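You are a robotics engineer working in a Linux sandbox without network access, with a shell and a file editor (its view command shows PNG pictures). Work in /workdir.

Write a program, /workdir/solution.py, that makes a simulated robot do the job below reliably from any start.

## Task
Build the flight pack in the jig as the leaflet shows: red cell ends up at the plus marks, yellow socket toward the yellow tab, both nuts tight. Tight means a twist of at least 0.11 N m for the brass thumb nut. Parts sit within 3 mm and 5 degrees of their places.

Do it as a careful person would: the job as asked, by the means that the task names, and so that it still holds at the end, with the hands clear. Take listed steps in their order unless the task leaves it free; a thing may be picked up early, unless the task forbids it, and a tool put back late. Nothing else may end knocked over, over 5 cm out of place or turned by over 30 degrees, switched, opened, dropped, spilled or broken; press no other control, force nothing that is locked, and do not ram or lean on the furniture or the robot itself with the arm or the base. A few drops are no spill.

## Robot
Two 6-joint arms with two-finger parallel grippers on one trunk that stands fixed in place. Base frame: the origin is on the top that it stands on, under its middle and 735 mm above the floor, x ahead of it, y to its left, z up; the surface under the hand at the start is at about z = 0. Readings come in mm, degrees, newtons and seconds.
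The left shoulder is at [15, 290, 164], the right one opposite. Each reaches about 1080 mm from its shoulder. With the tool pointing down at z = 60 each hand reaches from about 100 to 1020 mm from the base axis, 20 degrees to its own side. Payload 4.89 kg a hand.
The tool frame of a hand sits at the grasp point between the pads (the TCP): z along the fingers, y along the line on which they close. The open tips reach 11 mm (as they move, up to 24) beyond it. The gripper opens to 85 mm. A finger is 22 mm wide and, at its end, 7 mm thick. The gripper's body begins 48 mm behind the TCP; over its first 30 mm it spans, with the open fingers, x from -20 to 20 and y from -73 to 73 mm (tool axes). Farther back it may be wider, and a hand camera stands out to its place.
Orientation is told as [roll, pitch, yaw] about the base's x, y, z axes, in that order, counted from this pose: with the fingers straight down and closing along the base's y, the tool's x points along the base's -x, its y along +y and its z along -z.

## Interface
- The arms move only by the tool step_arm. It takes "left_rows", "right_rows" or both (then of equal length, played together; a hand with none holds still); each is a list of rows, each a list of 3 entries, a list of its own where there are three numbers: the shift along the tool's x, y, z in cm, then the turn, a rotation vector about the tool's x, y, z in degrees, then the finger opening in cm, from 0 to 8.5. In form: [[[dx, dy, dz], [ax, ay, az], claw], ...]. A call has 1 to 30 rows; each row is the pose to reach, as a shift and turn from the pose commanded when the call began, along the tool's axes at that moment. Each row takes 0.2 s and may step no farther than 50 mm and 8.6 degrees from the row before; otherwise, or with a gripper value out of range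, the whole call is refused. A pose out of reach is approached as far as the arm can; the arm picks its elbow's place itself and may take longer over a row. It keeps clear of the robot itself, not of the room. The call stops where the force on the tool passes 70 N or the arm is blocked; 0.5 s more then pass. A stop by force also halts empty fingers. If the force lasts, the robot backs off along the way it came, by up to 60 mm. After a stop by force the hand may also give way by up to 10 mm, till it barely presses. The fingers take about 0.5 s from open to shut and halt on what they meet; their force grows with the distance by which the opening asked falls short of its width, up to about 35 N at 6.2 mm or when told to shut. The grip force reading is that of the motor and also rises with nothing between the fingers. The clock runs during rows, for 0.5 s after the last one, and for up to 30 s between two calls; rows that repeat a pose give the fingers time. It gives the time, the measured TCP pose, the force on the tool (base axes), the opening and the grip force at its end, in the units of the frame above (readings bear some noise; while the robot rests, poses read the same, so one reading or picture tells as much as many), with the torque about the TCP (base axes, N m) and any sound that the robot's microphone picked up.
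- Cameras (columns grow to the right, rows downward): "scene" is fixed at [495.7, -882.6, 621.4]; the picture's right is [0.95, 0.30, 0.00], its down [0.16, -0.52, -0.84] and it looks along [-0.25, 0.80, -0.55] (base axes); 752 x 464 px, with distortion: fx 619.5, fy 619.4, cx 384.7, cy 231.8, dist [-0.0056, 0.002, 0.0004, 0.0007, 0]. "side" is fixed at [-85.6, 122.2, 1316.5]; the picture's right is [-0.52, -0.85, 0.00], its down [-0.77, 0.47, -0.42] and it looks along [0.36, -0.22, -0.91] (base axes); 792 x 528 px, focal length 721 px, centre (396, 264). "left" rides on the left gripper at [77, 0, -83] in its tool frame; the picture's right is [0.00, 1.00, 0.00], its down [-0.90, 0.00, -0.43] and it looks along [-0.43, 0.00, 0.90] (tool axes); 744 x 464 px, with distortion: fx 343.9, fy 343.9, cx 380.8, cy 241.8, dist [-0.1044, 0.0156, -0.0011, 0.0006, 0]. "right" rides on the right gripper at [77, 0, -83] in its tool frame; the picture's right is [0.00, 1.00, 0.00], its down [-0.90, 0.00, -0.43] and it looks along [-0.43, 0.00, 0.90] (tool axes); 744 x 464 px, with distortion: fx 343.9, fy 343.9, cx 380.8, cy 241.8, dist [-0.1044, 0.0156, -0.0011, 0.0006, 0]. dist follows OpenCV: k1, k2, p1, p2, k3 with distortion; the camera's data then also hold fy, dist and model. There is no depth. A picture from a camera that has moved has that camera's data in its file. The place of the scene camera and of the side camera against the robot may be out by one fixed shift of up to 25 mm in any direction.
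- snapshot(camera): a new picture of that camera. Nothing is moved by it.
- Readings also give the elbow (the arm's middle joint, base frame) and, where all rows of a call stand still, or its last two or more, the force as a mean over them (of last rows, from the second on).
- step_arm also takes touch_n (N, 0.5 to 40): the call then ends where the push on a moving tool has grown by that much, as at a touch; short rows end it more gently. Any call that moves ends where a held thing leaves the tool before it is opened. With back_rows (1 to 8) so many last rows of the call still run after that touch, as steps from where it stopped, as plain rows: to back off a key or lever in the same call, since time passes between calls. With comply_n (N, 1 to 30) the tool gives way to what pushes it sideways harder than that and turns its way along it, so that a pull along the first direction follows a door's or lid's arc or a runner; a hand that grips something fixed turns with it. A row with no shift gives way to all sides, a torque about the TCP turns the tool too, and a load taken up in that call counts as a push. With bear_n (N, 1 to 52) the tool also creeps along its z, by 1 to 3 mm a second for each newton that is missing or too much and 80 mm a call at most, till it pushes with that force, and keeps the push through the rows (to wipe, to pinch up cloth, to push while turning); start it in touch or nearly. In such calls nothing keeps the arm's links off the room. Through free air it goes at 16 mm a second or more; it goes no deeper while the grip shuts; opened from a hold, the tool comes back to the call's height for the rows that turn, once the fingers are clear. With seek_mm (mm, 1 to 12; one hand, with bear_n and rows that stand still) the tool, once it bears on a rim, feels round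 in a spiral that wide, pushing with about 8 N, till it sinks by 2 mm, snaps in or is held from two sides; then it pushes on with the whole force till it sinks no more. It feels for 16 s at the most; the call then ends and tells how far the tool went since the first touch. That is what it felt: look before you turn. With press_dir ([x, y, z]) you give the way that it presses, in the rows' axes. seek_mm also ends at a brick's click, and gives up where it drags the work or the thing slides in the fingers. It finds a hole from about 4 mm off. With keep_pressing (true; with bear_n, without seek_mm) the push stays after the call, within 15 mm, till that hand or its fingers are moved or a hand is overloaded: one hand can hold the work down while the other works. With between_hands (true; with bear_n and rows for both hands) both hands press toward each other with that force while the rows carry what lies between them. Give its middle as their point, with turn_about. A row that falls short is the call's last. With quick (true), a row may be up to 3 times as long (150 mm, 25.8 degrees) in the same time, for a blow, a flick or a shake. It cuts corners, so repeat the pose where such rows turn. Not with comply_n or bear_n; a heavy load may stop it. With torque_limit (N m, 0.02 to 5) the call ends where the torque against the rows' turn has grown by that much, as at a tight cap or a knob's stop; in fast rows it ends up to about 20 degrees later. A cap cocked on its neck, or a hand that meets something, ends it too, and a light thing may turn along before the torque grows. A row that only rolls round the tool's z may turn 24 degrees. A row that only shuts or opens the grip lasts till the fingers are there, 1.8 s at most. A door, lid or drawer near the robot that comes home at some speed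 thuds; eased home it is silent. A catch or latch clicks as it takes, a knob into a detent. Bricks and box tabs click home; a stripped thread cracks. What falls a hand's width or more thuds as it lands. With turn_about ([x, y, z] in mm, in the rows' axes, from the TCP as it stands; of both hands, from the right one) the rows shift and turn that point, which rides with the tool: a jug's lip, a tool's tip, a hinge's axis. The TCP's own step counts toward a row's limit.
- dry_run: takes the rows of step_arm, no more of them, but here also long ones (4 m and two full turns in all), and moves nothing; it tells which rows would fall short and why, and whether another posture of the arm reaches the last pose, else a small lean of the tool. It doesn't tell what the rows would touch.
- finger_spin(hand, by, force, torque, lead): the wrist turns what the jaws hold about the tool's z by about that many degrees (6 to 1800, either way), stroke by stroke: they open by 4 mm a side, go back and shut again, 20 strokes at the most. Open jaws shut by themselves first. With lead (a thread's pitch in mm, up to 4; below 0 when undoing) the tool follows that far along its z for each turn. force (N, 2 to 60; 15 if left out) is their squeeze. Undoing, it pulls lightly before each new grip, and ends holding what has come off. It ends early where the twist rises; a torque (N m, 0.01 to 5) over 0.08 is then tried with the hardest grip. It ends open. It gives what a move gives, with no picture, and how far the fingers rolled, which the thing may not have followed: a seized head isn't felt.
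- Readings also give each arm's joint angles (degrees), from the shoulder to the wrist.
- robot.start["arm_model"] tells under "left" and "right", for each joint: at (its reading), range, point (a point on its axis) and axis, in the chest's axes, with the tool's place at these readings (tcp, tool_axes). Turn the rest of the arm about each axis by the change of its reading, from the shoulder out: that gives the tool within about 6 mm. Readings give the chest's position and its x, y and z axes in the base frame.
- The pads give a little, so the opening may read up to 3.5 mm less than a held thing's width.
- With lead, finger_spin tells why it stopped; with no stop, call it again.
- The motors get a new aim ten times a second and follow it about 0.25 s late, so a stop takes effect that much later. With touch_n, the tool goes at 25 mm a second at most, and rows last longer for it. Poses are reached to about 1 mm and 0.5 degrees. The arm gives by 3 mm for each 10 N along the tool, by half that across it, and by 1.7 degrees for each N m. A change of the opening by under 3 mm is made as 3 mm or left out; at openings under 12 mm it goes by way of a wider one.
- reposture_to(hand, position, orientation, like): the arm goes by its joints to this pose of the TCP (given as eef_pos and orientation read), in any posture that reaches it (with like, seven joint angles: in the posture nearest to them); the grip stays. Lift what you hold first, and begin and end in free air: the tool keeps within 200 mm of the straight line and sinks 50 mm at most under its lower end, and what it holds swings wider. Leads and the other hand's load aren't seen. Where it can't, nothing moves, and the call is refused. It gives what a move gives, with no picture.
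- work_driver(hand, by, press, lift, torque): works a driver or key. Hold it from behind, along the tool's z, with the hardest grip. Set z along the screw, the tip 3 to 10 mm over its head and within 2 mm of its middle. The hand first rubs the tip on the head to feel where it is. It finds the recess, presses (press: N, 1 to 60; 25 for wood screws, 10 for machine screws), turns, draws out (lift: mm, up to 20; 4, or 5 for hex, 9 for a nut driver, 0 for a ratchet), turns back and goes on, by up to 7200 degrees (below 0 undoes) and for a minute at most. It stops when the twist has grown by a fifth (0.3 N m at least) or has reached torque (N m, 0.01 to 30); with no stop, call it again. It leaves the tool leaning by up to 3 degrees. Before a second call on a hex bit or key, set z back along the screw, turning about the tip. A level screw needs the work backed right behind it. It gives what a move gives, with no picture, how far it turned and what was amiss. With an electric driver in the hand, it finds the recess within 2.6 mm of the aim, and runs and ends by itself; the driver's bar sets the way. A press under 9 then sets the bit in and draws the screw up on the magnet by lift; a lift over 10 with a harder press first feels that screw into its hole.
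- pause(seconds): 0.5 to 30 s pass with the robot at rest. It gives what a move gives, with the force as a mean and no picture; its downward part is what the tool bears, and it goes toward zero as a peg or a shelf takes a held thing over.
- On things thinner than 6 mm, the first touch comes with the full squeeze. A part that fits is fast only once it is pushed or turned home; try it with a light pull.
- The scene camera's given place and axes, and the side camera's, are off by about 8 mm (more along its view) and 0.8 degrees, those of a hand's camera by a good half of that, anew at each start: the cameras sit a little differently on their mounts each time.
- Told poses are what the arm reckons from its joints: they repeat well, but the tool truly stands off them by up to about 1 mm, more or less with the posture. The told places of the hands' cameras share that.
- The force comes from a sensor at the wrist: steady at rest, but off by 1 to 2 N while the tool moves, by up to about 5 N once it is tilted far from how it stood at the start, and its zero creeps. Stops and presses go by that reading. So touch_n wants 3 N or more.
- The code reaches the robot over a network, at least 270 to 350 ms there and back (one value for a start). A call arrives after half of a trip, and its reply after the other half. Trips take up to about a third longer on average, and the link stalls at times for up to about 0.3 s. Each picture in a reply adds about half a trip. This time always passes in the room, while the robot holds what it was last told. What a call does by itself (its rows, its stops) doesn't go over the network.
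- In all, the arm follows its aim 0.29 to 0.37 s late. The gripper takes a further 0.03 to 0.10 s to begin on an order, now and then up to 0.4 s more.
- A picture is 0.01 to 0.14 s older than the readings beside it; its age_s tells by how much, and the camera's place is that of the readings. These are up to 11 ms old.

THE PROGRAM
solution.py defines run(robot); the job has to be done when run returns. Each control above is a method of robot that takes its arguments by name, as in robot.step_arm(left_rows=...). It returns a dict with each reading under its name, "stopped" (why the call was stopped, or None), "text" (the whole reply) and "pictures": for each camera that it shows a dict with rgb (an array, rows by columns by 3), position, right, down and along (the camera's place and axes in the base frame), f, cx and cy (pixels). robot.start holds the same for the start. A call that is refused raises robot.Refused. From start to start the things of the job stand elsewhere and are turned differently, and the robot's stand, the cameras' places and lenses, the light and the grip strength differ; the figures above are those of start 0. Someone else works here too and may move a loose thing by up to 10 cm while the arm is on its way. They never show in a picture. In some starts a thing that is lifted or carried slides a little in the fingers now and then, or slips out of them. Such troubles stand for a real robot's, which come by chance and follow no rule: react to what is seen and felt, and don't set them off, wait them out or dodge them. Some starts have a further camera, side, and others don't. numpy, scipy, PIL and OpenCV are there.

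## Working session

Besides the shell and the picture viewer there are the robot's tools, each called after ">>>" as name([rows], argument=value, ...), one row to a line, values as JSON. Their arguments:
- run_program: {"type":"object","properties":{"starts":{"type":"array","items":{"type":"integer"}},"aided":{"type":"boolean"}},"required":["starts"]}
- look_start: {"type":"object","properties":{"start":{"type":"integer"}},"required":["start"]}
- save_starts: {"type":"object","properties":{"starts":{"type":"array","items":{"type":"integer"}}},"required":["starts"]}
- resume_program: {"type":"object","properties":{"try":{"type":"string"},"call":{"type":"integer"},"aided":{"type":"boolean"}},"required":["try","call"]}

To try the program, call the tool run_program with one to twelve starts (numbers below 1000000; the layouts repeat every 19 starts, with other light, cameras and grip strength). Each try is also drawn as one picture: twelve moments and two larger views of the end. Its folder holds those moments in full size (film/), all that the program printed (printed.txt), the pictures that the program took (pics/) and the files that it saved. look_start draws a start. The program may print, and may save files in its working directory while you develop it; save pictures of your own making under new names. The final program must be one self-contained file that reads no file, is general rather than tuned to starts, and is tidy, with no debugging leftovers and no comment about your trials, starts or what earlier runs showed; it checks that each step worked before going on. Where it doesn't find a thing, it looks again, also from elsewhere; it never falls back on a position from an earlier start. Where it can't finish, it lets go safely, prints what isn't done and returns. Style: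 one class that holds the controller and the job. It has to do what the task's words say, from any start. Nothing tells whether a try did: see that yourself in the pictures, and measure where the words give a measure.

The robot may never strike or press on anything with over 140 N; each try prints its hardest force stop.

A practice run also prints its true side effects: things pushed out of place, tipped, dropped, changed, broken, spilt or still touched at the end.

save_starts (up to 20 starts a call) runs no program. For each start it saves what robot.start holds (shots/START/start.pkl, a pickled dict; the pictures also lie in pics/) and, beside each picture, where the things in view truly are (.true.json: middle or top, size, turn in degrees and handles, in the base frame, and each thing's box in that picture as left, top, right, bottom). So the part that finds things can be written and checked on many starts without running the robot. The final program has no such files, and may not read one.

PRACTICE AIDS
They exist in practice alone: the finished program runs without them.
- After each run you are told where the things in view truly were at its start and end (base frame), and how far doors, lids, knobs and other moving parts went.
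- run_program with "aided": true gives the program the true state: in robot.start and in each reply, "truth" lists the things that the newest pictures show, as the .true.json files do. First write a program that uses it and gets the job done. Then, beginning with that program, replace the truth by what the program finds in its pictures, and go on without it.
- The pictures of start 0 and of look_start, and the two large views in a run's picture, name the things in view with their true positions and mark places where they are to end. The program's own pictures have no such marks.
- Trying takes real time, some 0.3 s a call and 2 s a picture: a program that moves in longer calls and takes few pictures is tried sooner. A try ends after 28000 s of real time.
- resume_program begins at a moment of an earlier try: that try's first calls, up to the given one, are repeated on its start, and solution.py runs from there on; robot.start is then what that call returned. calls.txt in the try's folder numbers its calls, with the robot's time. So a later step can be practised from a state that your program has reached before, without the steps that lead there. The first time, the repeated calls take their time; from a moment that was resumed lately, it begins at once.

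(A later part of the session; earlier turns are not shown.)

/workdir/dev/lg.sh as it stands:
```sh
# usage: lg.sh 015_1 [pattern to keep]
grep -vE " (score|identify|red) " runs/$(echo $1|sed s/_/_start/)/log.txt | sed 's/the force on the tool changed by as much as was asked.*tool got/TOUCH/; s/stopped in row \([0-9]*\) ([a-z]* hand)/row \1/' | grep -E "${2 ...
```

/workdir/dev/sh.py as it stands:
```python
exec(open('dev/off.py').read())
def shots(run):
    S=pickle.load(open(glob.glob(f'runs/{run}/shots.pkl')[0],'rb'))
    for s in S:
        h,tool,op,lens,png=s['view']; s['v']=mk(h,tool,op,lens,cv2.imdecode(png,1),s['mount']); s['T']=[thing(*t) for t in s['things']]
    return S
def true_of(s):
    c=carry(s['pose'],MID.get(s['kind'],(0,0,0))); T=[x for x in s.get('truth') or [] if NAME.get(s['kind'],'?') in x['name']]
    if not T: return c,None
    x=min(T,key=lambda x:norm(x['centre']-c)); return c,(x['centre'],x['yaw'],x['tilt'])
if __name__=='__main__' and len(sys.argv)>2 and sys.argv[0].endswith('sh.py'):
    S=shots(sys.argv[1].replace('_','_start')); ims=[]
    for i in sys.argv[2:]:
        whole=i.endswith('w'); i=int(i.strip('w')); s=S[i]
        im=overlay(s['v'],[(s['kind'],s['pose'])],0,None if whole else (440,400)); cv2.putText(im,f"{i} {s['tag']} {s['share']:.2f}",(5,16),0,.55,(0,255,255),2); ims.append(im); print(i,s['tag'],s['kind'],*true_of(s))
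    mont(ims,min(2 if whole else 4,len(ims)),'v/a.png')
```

>>> run_program(starts=[11,3,6,8,9,10], aided=true)

```text
start 11: the program ran to its end; ended at 285 s after 122 calls; force stops 0; side effects: flight carrier is still touched; picture: runs/019_start11/film.png
truly, at the start (base frame, mm): black cell carrier middle [158.0, -301.0, 49.0], turned 157.0 degrees; green contact board middle [494.0, -152.0, 8.0], turned -46.0 degrees; orange pack cover middle [478.0, -306.0, 38.0], turned -91.0 degrees; green lithium cell middle [344.0, 279.0, 10.0], turned -2.0 degrees; green lithium cell middle [325.0, 166.0, 40.0], turned -45.0 degrees; green lithium cell middle [487.0, 176.0, 35.0], turned 63.0 degrees; green lithium cell middle [321.0, 114.0, 40.0], turned 55.0 degrees; green lithium cell middle [380.0, 276.0, 10.0], turned -1.0 degrees; green lithium cell middle [381.0, 109.0, 40.0], turned 155.0 degrees; brass thumb nut middle [316.0, -76.0, 9.0], turned -80.0 degrees; brass thumb nut middle [247.0, -15.0, 9.0], turned -167.0 degrees; blue cell stand middle [355.0, 164.0, 12.0], turned -95.0 degrees; leaflet middle [701.0, -30.0, 133.0], turned -94.0 degrees
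truly, at the end (base frame, mm): black cell carrier middle [163.0, -289.0, 233.0], turned 161.0 degrees; green contact board middle [494.0, -152.0, 8.0], turned -46.0 degrees; orange pack cover middle [478.0, -306.0, 38.0], turned -91.0 degrees; green lithium cell middle [344.0, 279.0, 10.0], turned -2.0 degrees; green lithium cell middle [325.0, 166.0, 40.0], turned -45.0 degrees; green lithium cell middle [487.0, 176.0, 35.0], turned 63.0 degrees; green lithium cell middle [321.0, 115.0, 40.0], turned 55.0 degrees; green lithium cell middle [380.0, 276.0, 10.0], turned -1.0 degrees; green lithium cell middle [381.0, 109.0, 40.0], turned 155.0 degrees; brass thumb nut middle [316.0, -76.0, 9.0], turned -80.0 degrees; brass thumb nut middle [247.0, -15.0, 9.0], turned -167.0 degrees
While fitting the carrier: the carrier does not go in.
While fitting the carrier: the left hand did not get to its place.
While fitting the carrier: the left hand did not get to its place.
While fitting the carrier: the left hand did not get to its place.
While fitting the carrier: the left hand did not get to its place.
While fitting the carrier: the left hand did not get to its place.
Stopped because the carrier could not be fitted. Not fitted: carrier, red-up cell, red-up cell, red-up cell, red-down cell, red-down cell, red-down cell, board, cover, nut, nut.
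The hands could not be drawn back all the way: the left hand did not get to its place.

start 3: the program ran to its end; ended at 1074 s after 376 calls; force stops 0; side effects: none; picture: runs/019_start3/film.png
truly, at the start (base frame, mm): black cell carrier middle [227.0, -222.0, 49.0], turned -61.0 degrees; green contact board middle [426.0, -455.0, 8.0], turned -142.0 degrees; orange pack cover middle [358.0, -276.0, 38.0], turned 22.0 degrees; green lithium cell middle [174.0, 155.0, 35.0], turned 172.0 degrees; green lithium cell middle [304.0, 101.0, 40.0], turned -62.0 degrees; green lithium cell middle [360.0, 79.0, 40.0], turned -12.0 degrees; green lithium cell middle [285.0, 53.0, 40.0], turned 38.0 degrees; green lithium cell middle [544.0, 119.0, 35.0], turned 135.0 degrees; green lithium cell middle [340.0, 31.0, 40.0], turned 138.0 degrees; brass thumb nut middle [214.0, -25.0, 9.0], turned 3.0 degrees; brass thumb nut middle [164.0, 15.0, 9.0], turned -101.0 degrees; leaflet middle [628.0, -153.0, 133.0], turned -92.0 degrees; blue cell stand middle [332.0, 90.0, 12.0], turned -112.0 degrees
truly, at the end (base frame, mm): black cell carrier middle [330.0, -106.0, 61.0], turned -91.0 degrees; green contact board middle [330.0, -100.0, 95.0], turned -91.0 degrees; orange pack cover middle [330.0, -100.0, 61.0], turned -91.0 degrees; green lithium cell middle [341.0, -100.0, 52.0], turned 172.0 degrees; green lithium cell middle [341.0, -77.0, 52.0], turned -79.0 degrees; green lithium cell middle [318.0, -77.0, 52.0], turned -58.0 degrees; green lithium cell middle [341.0, -123.0, 52.0], turned 33.0 degrees; green lithium cell middle [318.0, -124.0, 52.0], turned 165.0 degrees; green lithium cell middle [318.0, -100.0, 52.0], turned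 169.0 degrees; brass thumb nut middle [330.0, -144.0, 108.0], turned -58.0 degrees; brass thumb nut middle [330.0, -57.0, 108.0], turned -153.0 degrees
While fitting the red-down cell: the left hand was stopped: stopped in row 2 (left hand): the held thing left the tool; the commanded pose is now the measured one.
While fitting the nut: the nut is not where it was seen.
The pack is built and both nuts are tight.

start 6: the program ran to its end; ended at 1031 s after 334 calls; force stops 0; side effects: none; picture: runs/019_start6/film.png
truly, at the start (base frame, mm): black cell carrier middle [105.0, -144.0, 49.0], turned 103.0 degrees; green contact board middle [271.0, -176.0, 8.0], turned 15.0 degrees; orange pack cover middle [376.0, -217.0, 38.0], turned 91.0 degrees; green lithium cell middle [178.0, 165.0, 35.0], turned 165.0 degrees; green lithium cell middle [306.0, 160.0, 40.0], turned -39.0 degrees; green lithium cell middle [502.0, 142.0, 35.0], turned 54.0 degrees; green lithium cell middle [308.0, 108.0, 40.0], turned 61.0 degrees; green lithium cell middle [542.0, 239.0, 35.0], turned -27.0 degrees; green lithium cell middle [368.0, 109.0, 40.0], turned 161.0 degrees; brass thumb nut middle [261.0, 57.0, 9.0], turned 155.0 degrees; brass thumb nut middle [302.0, 6.0, 9.0], turned -111.0 degrees; leaflet middle [660.0, -158.0, 133.0], turned -75.0 degrees; blue cell stand middle [336.0, 161.0, 12.0], turned -89.0 degrees
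truly, at the end (base frame, mm): black cell carrier middle [380.0, -56.0, 61.0], turned -90.0 degrees; green contact board middle [380.0, -50.0, 95.0], turned -90.0 degrees; orange pack cover middle [381.0, -50.0, 61.0], turned -90.0 degrees; green lithium cell middle [392.0, -50.0, 52.0], turned 164.0 degrees; green lithium cell middle [392.0, -27.0, 52.0], turned -56.0 degrees; green lithium cell middle [368.0, -73.0, 52.0], turned -36.0 degrees; green lithium cell middle [368.0, -50.0, 52.0], turned 47.0 degrees; green lithium cell middle [368.0, -27.0, 52.0], turned -102.0 degrees; green lithium cell middle [391.0, -73.0, 52.0], turned 116.0 degrees; brass thumb nut middle [380.0, -7.0, 108.0], turned 133.0 degrees; brass thumb nut middle [380.0, -94.0, 108.0], turned -103.0 degrees
While fitting the nut: the nut is not where it was seen.
The pack is built and both nuts are tight.

start 8: the program ran to its end; ended at 1118 s after 391 calls; force stops 0; side effects: none; picture: runs/019_start8/film.png
truly, at the start (base frame, mm): black cell carrier middle [225.0, -266.0, 49.0], turned -98.0 degrees; green contact board middle [439.0, -321.0, 8.0], turned -115.0 degrees; orange pack cover middle [518.0, -476.0, 38.0], turned 61.0 degrees; green lithium cell middle [443.0, 192.0, 35.0], turned 155.0 degrees; green lithium cell middle [340.0, 85.0, 40.0], turned -40.0 degrees; green lithium cell middle [506.0, -44.0, 35.0], turned 26.0 degrees; green lithium cell middle [340.0, 33.0, 40.0], turned 60.0 degrees; green lithium cell middle [481.0, 16.0, 35.0], turned -167.0 degrees; green lithium cell middle [400.0, 33.0, 40.0], turned 160.0 degrees; brass thumb nut middle [262.0, -136.0, 9.0], turned 91.0 degrees; brass thumb nut middle [286.0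, -97.0, 9.0], turned -91.0 degrees; leaflet middle [718.0, -89.0, 133.0], turned -90.0 degrees; blue cell stand middle [370.0, 85.0, 12.0], turned -90.0 degrees
truly, at the end (base frame, mm): black cell carrier middle [380.0, -155.0, 61.0], turned -91.0 degrees; green contact board middle [380.0, -150.0, 95.0], turned -90.0 degrees; orange pack cover middle [380.0, -150.0, 61.0], turned -90.0 degrees; green lithium cell middle [368.0, -127.0, 52.0], turned 95.0 degrees; green lithium cell middle [391.0, -173.0, 52.0], turned -38.0 degrees; green lithium cell middle [391.0, -150.0, 52.0], turned 41.0 degrees; green lithium cell middle [392.0, -127.0, 52.0], turned -3.0 degrees; green lithium cell middle [368.0, -173.0, 52.0], turned -122.0 degrees; green lithium cell middle [368.0, -149.0, 52.0], turned -169.0 degrees; brass thumb nut middle [380.0, -106.0, 108.0], turned 74.0 degrees; brass thumb nut middle [380.0, -193.0, 108.0], turned -128.0 degrees
While fitting the cover: the cover is not where it was seen.
While fitting the cover: the cover is not where it was seen.
The pack is built and both nuts are tight.

start 9: the program ran to its end; ended at 1259 s after 423 calls; force stops 0; side effects: none; picture: runs/019_start9/film.png
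truly, at the start (base frame, mm): black cell carrier middle [211.0, -86.0, 49.0], turned 125.0 degrees; green contact board middle [382.0, -198.0, 8.0], turned 139.0 degrees; orange pack cover middle [434.0, -356.0, 38.0], turned -33.0 degrees; green lithium cell middle [223.0, 271.0, 40.0], turned 111.0 degrees; green lithium cell middle [164.0, 226.0, 40.0], turned -77.0 degrees; green lithium cell middle [302.0, 221.0, 35.0], turned -76.0 degrees; green lithium cell middle [133.0, 184.0, 40.0], turned 23.0 degrees; green lithium cell middle [282.0, 345.0, 35.0], turned -5.0 degrees; green lithium cell middle [181.0, 148.0, 40.0], turned 123.0 degrees; brass thumb nut middle [146.0, 11.0, 9.0], turned 113.0 degrees; brass thumb nut middle [216.0, 67.0, 9.0], turned -166.0 degrees; leaflet middle [639.0, 6.0, 133.0], turned -89.0 degrees
truly, at the end (base frame, mm): black cell carrier middle [330.0, -6.0, 61.0], turned -91.0 degrees; green contact board middle [330.0, 0.0, 95.0], turned -91.0 degrees; orange pack cover middle [330.0, 0.0, 61.0], turned -91.0 degrees; green lithium cell middle [318.0, 23.0, 52.0], turned 34.0 degrees; green lithium cell middle [342.0, -23.0, 52.0], turned 34.0 degrees; green lithium cell middle [342.0, -1.0, 52.0], turned -102.0 degrees; green lithium cell middle [342.0, 23.0, 52.0], turned 24.0 degrees; green lithium cell middle [318.0, -23.0, 52.0], turned -125.0 degrees; green lithium cell middle [319.0, 0.0, 52.0], turned 123.0 degrees; brass thumb nut middle [330.0, -44.0, 108.0], turned 88.0 degrees; brass thumb nut middle [330.0, 43.0, 108.0], turned 171.0 degrees
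While fitting the red-up cell: the left hand was stopped: stopped in row 2 (left hand): the held thing left the tool; the commanded pose is now the measured one.
While fitting the board: the right hand was stopped: stopped in row 14 (right hand): the held thing left the tool; the commanded pose is now the measured one.
The pack is built and both nuts are tight.

start 10: the program ran to its end; ended at 954 s after 310 calls; force stops 0; side effects: none; picture: runs/019_start10/film.png
truly, at the start (base frame, mm): black cell carrier middle [207.0, -179.0, 49.0], turned 23.0 degrees; green contact board middle [301.0, -341.0, 8.0], turned -66.0 degrees; orange pack cover middle [473.0, -82.0, 38.0], turned 85.0 degrees; green lithium cell middle [277.0, 156.0, 35.0], turned -91.0 degrees; green lithium cell middle [329.0, 69.0, 40.0], turned -36.0 degrees; green lithium cell middle [476.0, 118.0, 35.0], turned -28.0 degrees; green lithium cell middle [333.0, 17.0, 40.0], turned 64.0 degrees; green lithium cell middle [383.0, 234.0, 35.0], turned -84.0 degrees; green lithium cell middle [392.0, 22.0, 40.0], turned 164.0 degrees; brass thumb nut middle [315.0, -59.0, 9.0], turned 86.0 degrees; brass thumb nut middle [218.0, -68.0, 9.0], turned 74.0 degrees; leaflet middle [638.0, -223.0, 133.0], turned -90.0 degrees; blue cell stand middle [358.0, 71.0, 12.0], turned -86.0 degrees
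truly, at the end (base frame, mm): black cell carrier middle [380.0, -156.0, 61.0], turned -90.0 degrees; green contact board middle [380.0, -150.0, 95.0], turned -90.0 degrees; orange pack cover middle [380.0, -151.0, 61.0], turned -90.0 degrees; green lithium cell middle [392.0, -150.0, 52.0], turned -106.0 degrees; green lithium cell middle [392.0, -173.0, 52.0], turned -34.0 degrees; green lithium cell middle [392.0, -127.0, 52.0], turned 2.0 degrees; green lithium cell middle [368.0, -127.0, 52.0], turned -144.0 degrees; green lithium cell middle [369.0, -150.0, 52.0], turned 153.0 degrees; brass thumb nut middle [380.0, -194.0, 108.0], turned 107.0 degrees; brass thumb nut middle [380.0, -107.0, 108.0], turned 30.0 degrees
The pack is built and both nuts are tight.
```

```bash
cd /workdir; sh dev/lg.sh 019_11 . 200 | sed -n '4,48p'; python3 dev/sh.py 019_11 2 3 4 5 6 8 9 11
```

```text
42 100s == carrier
57 133s plan carrier left [ 162.22 -303.09    0.  ] lean 32 open 65.0 cost 62.49 13 to [379.88 -50.56  12.  ]
59 144s sight carrier #0 0.8 [-0.4  -0.17 -0.    0.    0.   -0.1 ]
60 151s feel left -0.17 None [0.2, -0.3, 0.2] [-0.01, 0.0, -0.01] [ 0.27 -0.16 -0.1   0.22  0.12  0.03]
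61 151s sight carrier #1 0.84 [ 0.07 -0.02  0.    0.   -0.    0.06]
62 155s feel left -0.67 None [0.2, 0.1, 0.2] [-0.05, 0.0, 0.04] [ 0.15 -0.16 -0.51  0.21  0.12 -0.02]
63 155s sight carrier #2 0.9 [-0.19  0.04  0.   -0.    0.   -0.03]
64 158s closed 49.1 29.2 [0.0, 0.3, -0.2]
66 162s reply left the right upper arm leant on something, up to 5 N [ 205.1 -320.7  217. ] 49.1
68 167s held carrier #3 0.44 [  5.64   0.05 -17.04   0.01 -13.08  -0.06]
68 167s shares 0.31 0.44
69 175s feel left -0.26 None [0.4, -0.4, -0.9] [0.09, 0.12, -0.06] [-0.43  0.27 -0.2   0.08 -0.1  -0.06]
70 175s pack jig #4 0.75 [ 0.3   0.2  -0.    0.   -0.    0.04]
71 178s feel left -0.14 None [0.4, -1.2, -0.8] [0.15, 0.11, -0.05] [-0.09 -0.38 -0.12  0.09 -0.08 -0.06]
72 180s feel left 3.85 None [-1.5, 0.5, 9.4] [-0.1, 0.08, -0.13] [ 0.2   0.13  3.17 -0.73 -0.23 -0.23]
74 181s held carrier #5 0.78 [ 4.61 -0.08  3.94  0.01 -5.77 -0.05]
74 181s shares 0.55 0.78
74 181s off [ 0.31  4.09  5.66  5.36 -0.09 -0.22]
76 185s held carrier #6 0.82 [ 4.53 -0.02  3.99  0.09 -5.72 -0.11]
76 185s shares 0.59 0.82
77 194s feel left -0.18 None [-0.1, -1.2, -0.5] [0.19, 0.1, -0.01] [-0.03  0.17 -0.15 -0.09 -0.07  0.01]
78 194s pack jig #7 0.91 [-0.26 -0.53 -0.    0.    0.   -0.05]
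79 196s reply left row 2: TOUCH [379.6  -0.3  62.5] 49.1
79 196s feel left 3.58 row 2: the force on the tool changed by as much [0.2, -0.9, -0.8] [0.12, 0.12, -0.07] [-0.4  -0.49  0.05  0.01 -0.13  0.01]
80 197s reply left row 3: TOUCH [380.3   0.   62.3] 49.1
80 197s feel left 19.42 row 3: the force on the tool changed by as much [-0.5, -0.7, 0.2] [0.32, 0.05, 0.05] [ 0.3  -0.19  0.    0.31 -0.13  0.01]
82 199s held carrier #8 0.82 [ 0.11 -0.05  0.18  0.01 -0.25 -0.02]
82 199s shares 0.82 0.83
82 199s off [ 0.52  0.35 16.33  0.45 -0.05  0.03]
84 203s held carrier #9 0.84 [ 0.03 -0.    0.    0.03 -0.05 -0.04]
84 203s shares 0.84 0.87
85 211s feel left -0.63 None [0.5, -0.8, -0.8] [0.11, 0.15, -0.07] [ 0.3  -0.12 -0.46 -0.03 -0.02  0.01]
86 211s pack jig #10 0.9 [ 0.13 -0.03 -0.    0.   -0.   -0.03]
87 213s reply left row 2: TOUCH [380.2   0.   62.5] 49.1
87 213s feel left 3.75 row 2: the force on the tool changed by as much [0.3, -2.1, 1.7] [0.42, 0.17, -0.09] [-0.26  0.15 -0.04 -0.03 -0.03  0.03]
88 215s reply left row 3: TOUCH [380.1  -0.2  61.8] 49.1
88 215s feel left 18.99 row 3: the force on the tool changed by as much [-0.1, -3.9, 7.2] [1.01, 0.14, -0.04] [-0.38 -0.05 -0.01  0.27 -0.09  0.11]
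90 216s held carrier #11 0.83 [ 0.02 -0.04  0.05  0.02 -0.04 -0.03]
90 216s shares 0.83 0.85
90 216s off [ 0.3   0.47 15.8   0.4  -0.08 -0.  ]
92 220s held carrier #12 0.86 [ 0.01  0.01  0.01  0.03 -0.03 -0.03]
92 220s shares 0.86 0.86
93 228s feel left -0.09 None [0.0, -1.3, -0.5] [0.21, 0.11, -0.02] [ 0.17  0.22 -0.06 -0.02  0.15  0.06]
94 228s pack jig #13 0.91 [-0.06  0.12 -0.    0.   -0.    0.02]
95 230s reply left row 2: TOUCH [379.4   0.4  62.8] 49.1
2 sight carrier [ 156.62 -301.11   49.  ] ([158.0, -301.0, 49.0], 157.0, 0)
3 held carrier [379.63 -61.6  209.55] ([380.0, -62.0, 212.0], -91.0, 20)
4 pack jig [380.18 -50.36  -0.  ] None
5 held carrier [380.38 -56.32  65.94] ([380.0, -56.0, 66.0], -90.0, 6)
6 held carrier [380.21 -56.11 237.96] ([380.0, -55.0, 238.0], -90.0, 6)
8 held carrier [380.39 -56.42  77.28] ([380.0, -56.0, 77.0], -90.0, 0)
9 held carrier [379.66 -56.16 233.71] ([380.0, -55.0, 233.0], -90.0, 0)
11 held carrier [380.28 -56.28  76.76] ([380.0, -56.0, 77.0], -90.0, 1)
```

View /workdir/v/a.png

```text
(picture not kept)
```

```bash
cd /workdir && for s in 3 6 8 9; do echo "=== $s"; sh dev/lg.sh 019_$s . 210 | grep -v shares | grep -B4 -A3 MISHAP; done | cut -c1-250
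```

```text
=== 3
142 340s feel left 0.1 None [0.1, 0.2, -0.3] [-0.06, -0.01, 0.03] [-0.06 -0.35  0.08  0.21 -0.22  0.  ]
143 340s sight minus #33 0.89 [ 0.12 -0.01  0.   -0.   -0.    0.  ]
144 343s closed 20.8 25.3 [-0.1, 0.0, 0.5]
145 344s reply left row 2: the held thing left the tool; the commanded pose is now the measured one [304.2 102.  100.7] 0.0
145 344s MISHAP RuntimeError: the left hand was stopped: row 2: the held thing left the tool; the commanded pose is now the measured one ['persist', 'assemble', 'fetch', 'pick', 'shift', 'glide']
163 373s discovered 1 leaflet(534,-154,-1) stand(332,89,68) cover(358,-276,22) board(425,-454,-142) minus(285,53,-0) minus(340,31,-0) minus(305,101,-0) nut(214,-25,0) nut(165,14,0)
166 400s plan minus left [304.59 101.13   5.  ] lean 0 open 37.0 cost 27.57 1 to [342.08 -76.59  28.  ]
168 405s sight minus #34 0.91 [ 0.74  1.48  0.   -0.    0.   -0.  ]
--
291 634s feel right -0.31 None [-0.2, 0.3, 0.4] [-0.06, -0.07, 0.01] [ 0.32  0.13 -0.21 -0.19 -0.18 -0.08]
292 634s sight nut #80 0.88 [ 0.21 -0.24 -0.   -0.    0.   -0.  ]
293 637s feel right 0.18 None [0.2, 0.4, 0.4] [-0.06, -0.01, 0.01] [ 0.25  0.    0.19 -0.2  -0.19 -0.09]
294 637s sight nut #81 0.09 [-0.98 -0.66 -0.    0.   -0.   -0.  ]
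294 637s MISHAP RuntimeError: the nut is not where it was seen ['persist', 'assemble', 'fetch', 'pick', 'sight']
313 674s discovered 2 leaflet(534,-155,-2) stand(332,89,68) nut(189,35,0) nut(164,14,0)
315 674s plan nut right [164.43  14.39   0.  ] lean 0 open 33.0 cost 19.11 1 to [330.02 -56.9  102.5 ]
317 685s sight nut #82 0.76 [ 0.37  1.23  0.    0.   -0.    0.  ]
=== 6
248 549s plan nut left [260.44  57.25  -0.  ] lean 0 open 33.0 cost 19.6 1 to [379.72  -6.57 102.5 ]
250 555s sight nut #71 0.96 [-0.28 -0.13  0.   -0.   -0.   -0.  ]
251 562s feel left 0.09 None [0.0, -0.1, 1.0] [0.0, 0.02, -0.01] [ 0.26  0.32  0.1  -0.21  0.08  0.01]
252 562s sight nut #72 0.0 [0. 0. 0. 0. 0. 0.]
252 562s MISHAP RuntimeError: the nut is not where it was seen ['persist', 'assemble', 'fetch', 'pick', 'sight']
270 594s discovered 1 leaflet(570,-189,15) stand(336,161,91) nut(215,135,-0) nut(301,5,-0)
273 608s plan nut left [214.61 135.22  -0.  ] lean 0 open 33.0 cost 18.77 1 to [379.72  -6.57 102.5 ]
275 613s sight nut #73 0.94 [-0.17 -0.76  0.    0.   -0.    0.  ]
=== 8
254 536s plan cover right [ 517.45 -474.54   -0.  ] lean 0 open 71.0 cost 21.51 1 to [ 378.93 -149.65   23.  ]
257 548s sight cover #73 0.75 [ 0.34 -0.26 -0.   -0.    0.   -0.23]
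258 553s feel right -0.3 None [-0.5, -0.1, 0.4] [0.01, -0.1, 0.01] [-0.06 -0.35 -0.24 -0.05 -0.09  0.09]
259 553s sight cover #74 0.5 [-0.16  0.25 -0.   -0.    0.   -0.08]
259 553s MISHAP RuntimeError: the cover is not where it was seen ['persist', 'assemble', 'fetch', 'pick', 'sight']
278 589s discovered 1 leaflet(622,-91,0) stand(371,85,90) cover(517,-474,61) nut(262,-136,0) nut(285,-97,-0)
280 589s plan cover right [ 517.27 -474.06   -0.  ] lean 0 open 71.0 cost 21.51 1 to [ 378.93 -149.65   23.  ]
282 609s sight cover #75 0.76 [ 0.65 -0.85 -0.   -0.    0.   -0.19]
283 614s feel right 0.1 None [-0.1, 0.0, 0.1] [0.0, -0.04, 0.01] [-0.05  0.16  0.1   0.08 -0.05  0.21]
284 614s sight cover #76 0.5 [-0.18  0.37 -0.   -0.    0.   -0.01]
284 614s MISHAP RuntimeError: the cover is not where it was seen ['persist', 'assemble', 'fetch', 'pick', 'sight']
303 652s discovered 2 leaflet(624,-86,0) stand(370,85,90) cover(517,-474,62) nut(262,-136,0) nut(285,-97,0)
305 652s plan cover right [ 517.39 -474.15   -0.  ] lean 0 open 71.0 cost 21.5 1 to [ 378.93 -149.65   23.  ]
307 671s sight cover #77 0.87 [ 0.71 -0.78 -0.    0.    0.   -0.59]
=== 9
94 252s feel left -0.47 None [0.3, 0.8, -0.6] [-0.13, 0.08, 0.03] [-0.57 -0.19 -0.4   0.2   0.09  0.03]
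95 252s sight plus #17 0.85 [-0.11  0.09 -0.    0.    0.    0.  ]
96 254s closed 21.2 39.2 [0.2, 0.2, -0.1]
97 257s reply left row 2: the held thing left the tool; the commanded pose is now the measured one [225.1 270.7 100. ] 0.0
97 257s MISHAP RuntimeError: the left hand was stopped: row 2: the held thing left the tool; the commanded pose is now the measured one ['persist', 'assemble', 'fetch', 'pick', 'shift', 'glide']
115 288s discovered 1 leaflet(544,4,1) stand(188,207,53) cover(433,-356,-33) board(382,-199,139) plus(281,345,0) minus(181,148,-0) minus(165,225,0) plus(222,271,-0) minus(133,183,0) nut(146,10,-0) nut(215,66,-0
118 317s plan plus left [221.7  271.23   5.  ] lean 12 open 37.0 cost 30.03 1 to [318.33  23.75  17.  ]
120 322s sight plus #18 0.75 [-0.2   0.77 -0.    0.    0.   -0.  ]
--
288 674s feel right 0.13 None [-0.4, 0.0, 0.2] [0.0, -0.06, 0.02] [-0.13  0.35  0.08  0.24  0.15  0.49]
289 674s sight board #76 0.72 [ 0.23 -0.32 -0.    0.    0.    0.07]
290 677s closed 14.0 38.3 [-0.3, 0.1, 0.8]
293 684s reply right heard: thud | row 14: the held thing left the tool; the commanded pose is now the measured one [360.3 -96.8 155.5] 0.0
293 684s MISHAP RuntimeError: the right hand was stopped: row 14: the held thing left the tool; the commanded pose is now the measured one ['persist', 'assemble', 'insert', 'travel', 'glide']
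311 720s discovered 2 leaflet(544,4,1) stand(188,208,54) cover(434,-355,-33) board(387,-118,-162) nut(145,11,0) nut(215,66,-0)
313 720s plan board right [ 386.92 -118.14   -0.  ] lean -12 open 29.4 cost 29.48 1 to [329.08   0.83  87.  ]
315 743s sight board #77 0.87 [ 0.84  0.35 -0.   -0.    0.   -0.16]
```

```bash
cd /workdir && cat > dev/st.py <<'E'
import glob,sys,re,collections,numpy as np
D=collections.defaultdict(list)
for f in [g for p in sys.argv[1:] for g in glob.glob(f'runs/{p}*/log.txt')]:
    k=0
    for l in open(f):
        w=l.split()
        if len(w)<3: continue
        if w[2]=='plan': k=0
        if w[2] in('sight','held','pack','check'):
            D[w[2]+(str(k) if w[2]=='sight' else ''),w[3]].append(float(w[5])); k+=w[2]=='sight'
for k in sorted(D): v=np.sort(D[k]); print(*k,len(v),v[:7],'med',np.median(v).round(2))
E
python3 dev/st.py 017 019; python3 dev/sh.py 019_8 73 74 77 78 79 80 81 82
```

```text
check board 11 [0.54 0.62 0.64 0.64 0.71 0.71 0.77] med 0.71
check carrier 9 [0.63 0.69 0.71 0.72 0.75 0.77 0.82] med 0.75
check cover 9 [0.75 0.89 0.89 0.93 0.93 0.94 0.95] med 0.93
check minus 33 [0.67 0.68 0.69 0.69 0.7  0.72 0.72] med 0.81
check nut 18 [0.78 0.79 0.79 0.81 0.81 0.83 0.83] med 0.85
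check plus 27 [0.72 0.72 0.75 0.75 0.77 0.8  0.81] med 0.86
held board 18 [0.59 0.61 0.62 0.63 0.63 0.68 0.69] med 0.72
held carrier 30 [0.44 0.71 0.72 0.72 0.73 0.73 0.73] med 0.82
held cover 18 [0.78 0.81 0.82 0.85 0.85 0.86 0.86] med 0.88
held minus 66 [0.6  0.64 0.65 0.67 0.67 0.68 0.69] med 0.84
held nut 36 [0.81 0.81 0.83 0.86 0.86 0.88 0.89] med 0.96
held plus 56 [0.58 0.6  0.64 0.65 0.67 0.7  0.7 ] med 0.86
pack carrier 97 [0. 0. 0. 0. 0. 0. 0.] med 0.66
pack jig 112 [0.57 0.59 0.63 0.65 0.65 0.66 0.66] med 0.83
sight0 board 10 [0.86 0.87 0.87 0.87 0.9  0.9  0.91] med 0.9
sight0 carrier 11 [0.7  0.71 0.72 0.74 0.74 0.74 0.79] med 0.74
sight0 cover 11 [0.65 0.66 0.68 0.75 0.76 0.84 0.84] med 0.84
sight0 minus 28 [0.68 0.71 0.73 0.75 0.75 0.77 0.77] med 0.82
sight0 nut 22 [0.73 0.74 0.76 0.78 0.8  0.85 0.85] med 0.88
sight0 plus 31 [0.63 0.66 0.67 0.67 0.7  0.73 0.75] med 0.85
sight1 board 10 [0.7  0.74 0.76 0.76 0.76 0.78 0.78] med 0.77
sight1 carrier 11 [0.72 0.77 0.78 0.78 0.8  0.84 0.84] med 0.84
sight1 cover 11 [0.5  0.5  0.5  0.52 0.57 0.59 0.6 ] med 0.59
sight1 minus 28 [0.63 0.68 0.71 0.71 0.71 0.73 0.73] med 0.82
sight1 nut 22 [0.   0.02 0.78 0.81 0.81 0.81 0.84] med 0.87
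sight1 plus 31 [0.6  0.63 0.64 0.64 0.64 0.67 0.68] med 0.8
sight2 board 10 [0.56 0.57 0.67 0.69 0.72 0.73 0.74] med 0.72
sight2 carrier 11 [0.55 0.56 0.73 0.79 0.82 0.83 0.83] med 0.83
sight2 cover 9 [0.56 0.6  0.6  0.61 0.62 0.63 0.69] med 0.62
sight2 minus 28 [0.65 0.65 0.7  0.71 0.73 0.74 0.75] med 0.82
sight2 nut 20 [0.09 0.66 0.74 0.77 0.78 0.79 0.79] med 0.84
sight2 plus 31 [0.65 0.65 0.65 0.67 0.69 0.71 0.72] med 0.84
73 sight cover [ 517.79 -474.8    38.  ] ([518.0, -476.0, 38.0], 61.0, 0)
74 sight cover [ 517.63 -474.55   38.  ] ([518.0, -476.0, 38.0], 61.0, 0)
77 sight cover [ 518.11 -474.93   38.  ] ([518.0, -476.0, 38.0], 61.0, 0)
78 sight cover [ 517.66 -474.65   38.  ] ([518.0, -476.0, 38.0], 61.0, 0)
79 sight cover [ 517.56 -474.52   38.  ] ([518.0, -476.0, 38.0], 61.0, 0)
80 held cover [ 378.82 -148.85  162.83] ([380.0, -149.0, 164.0], -90.0, 0)
81 pack jig [ 378.87 -149.98   -0.  ] None
82 pack carrier [ 378.85 -155.43   61.  ] ([380.0, -156.0, 61.0], -90.0, 0)
```

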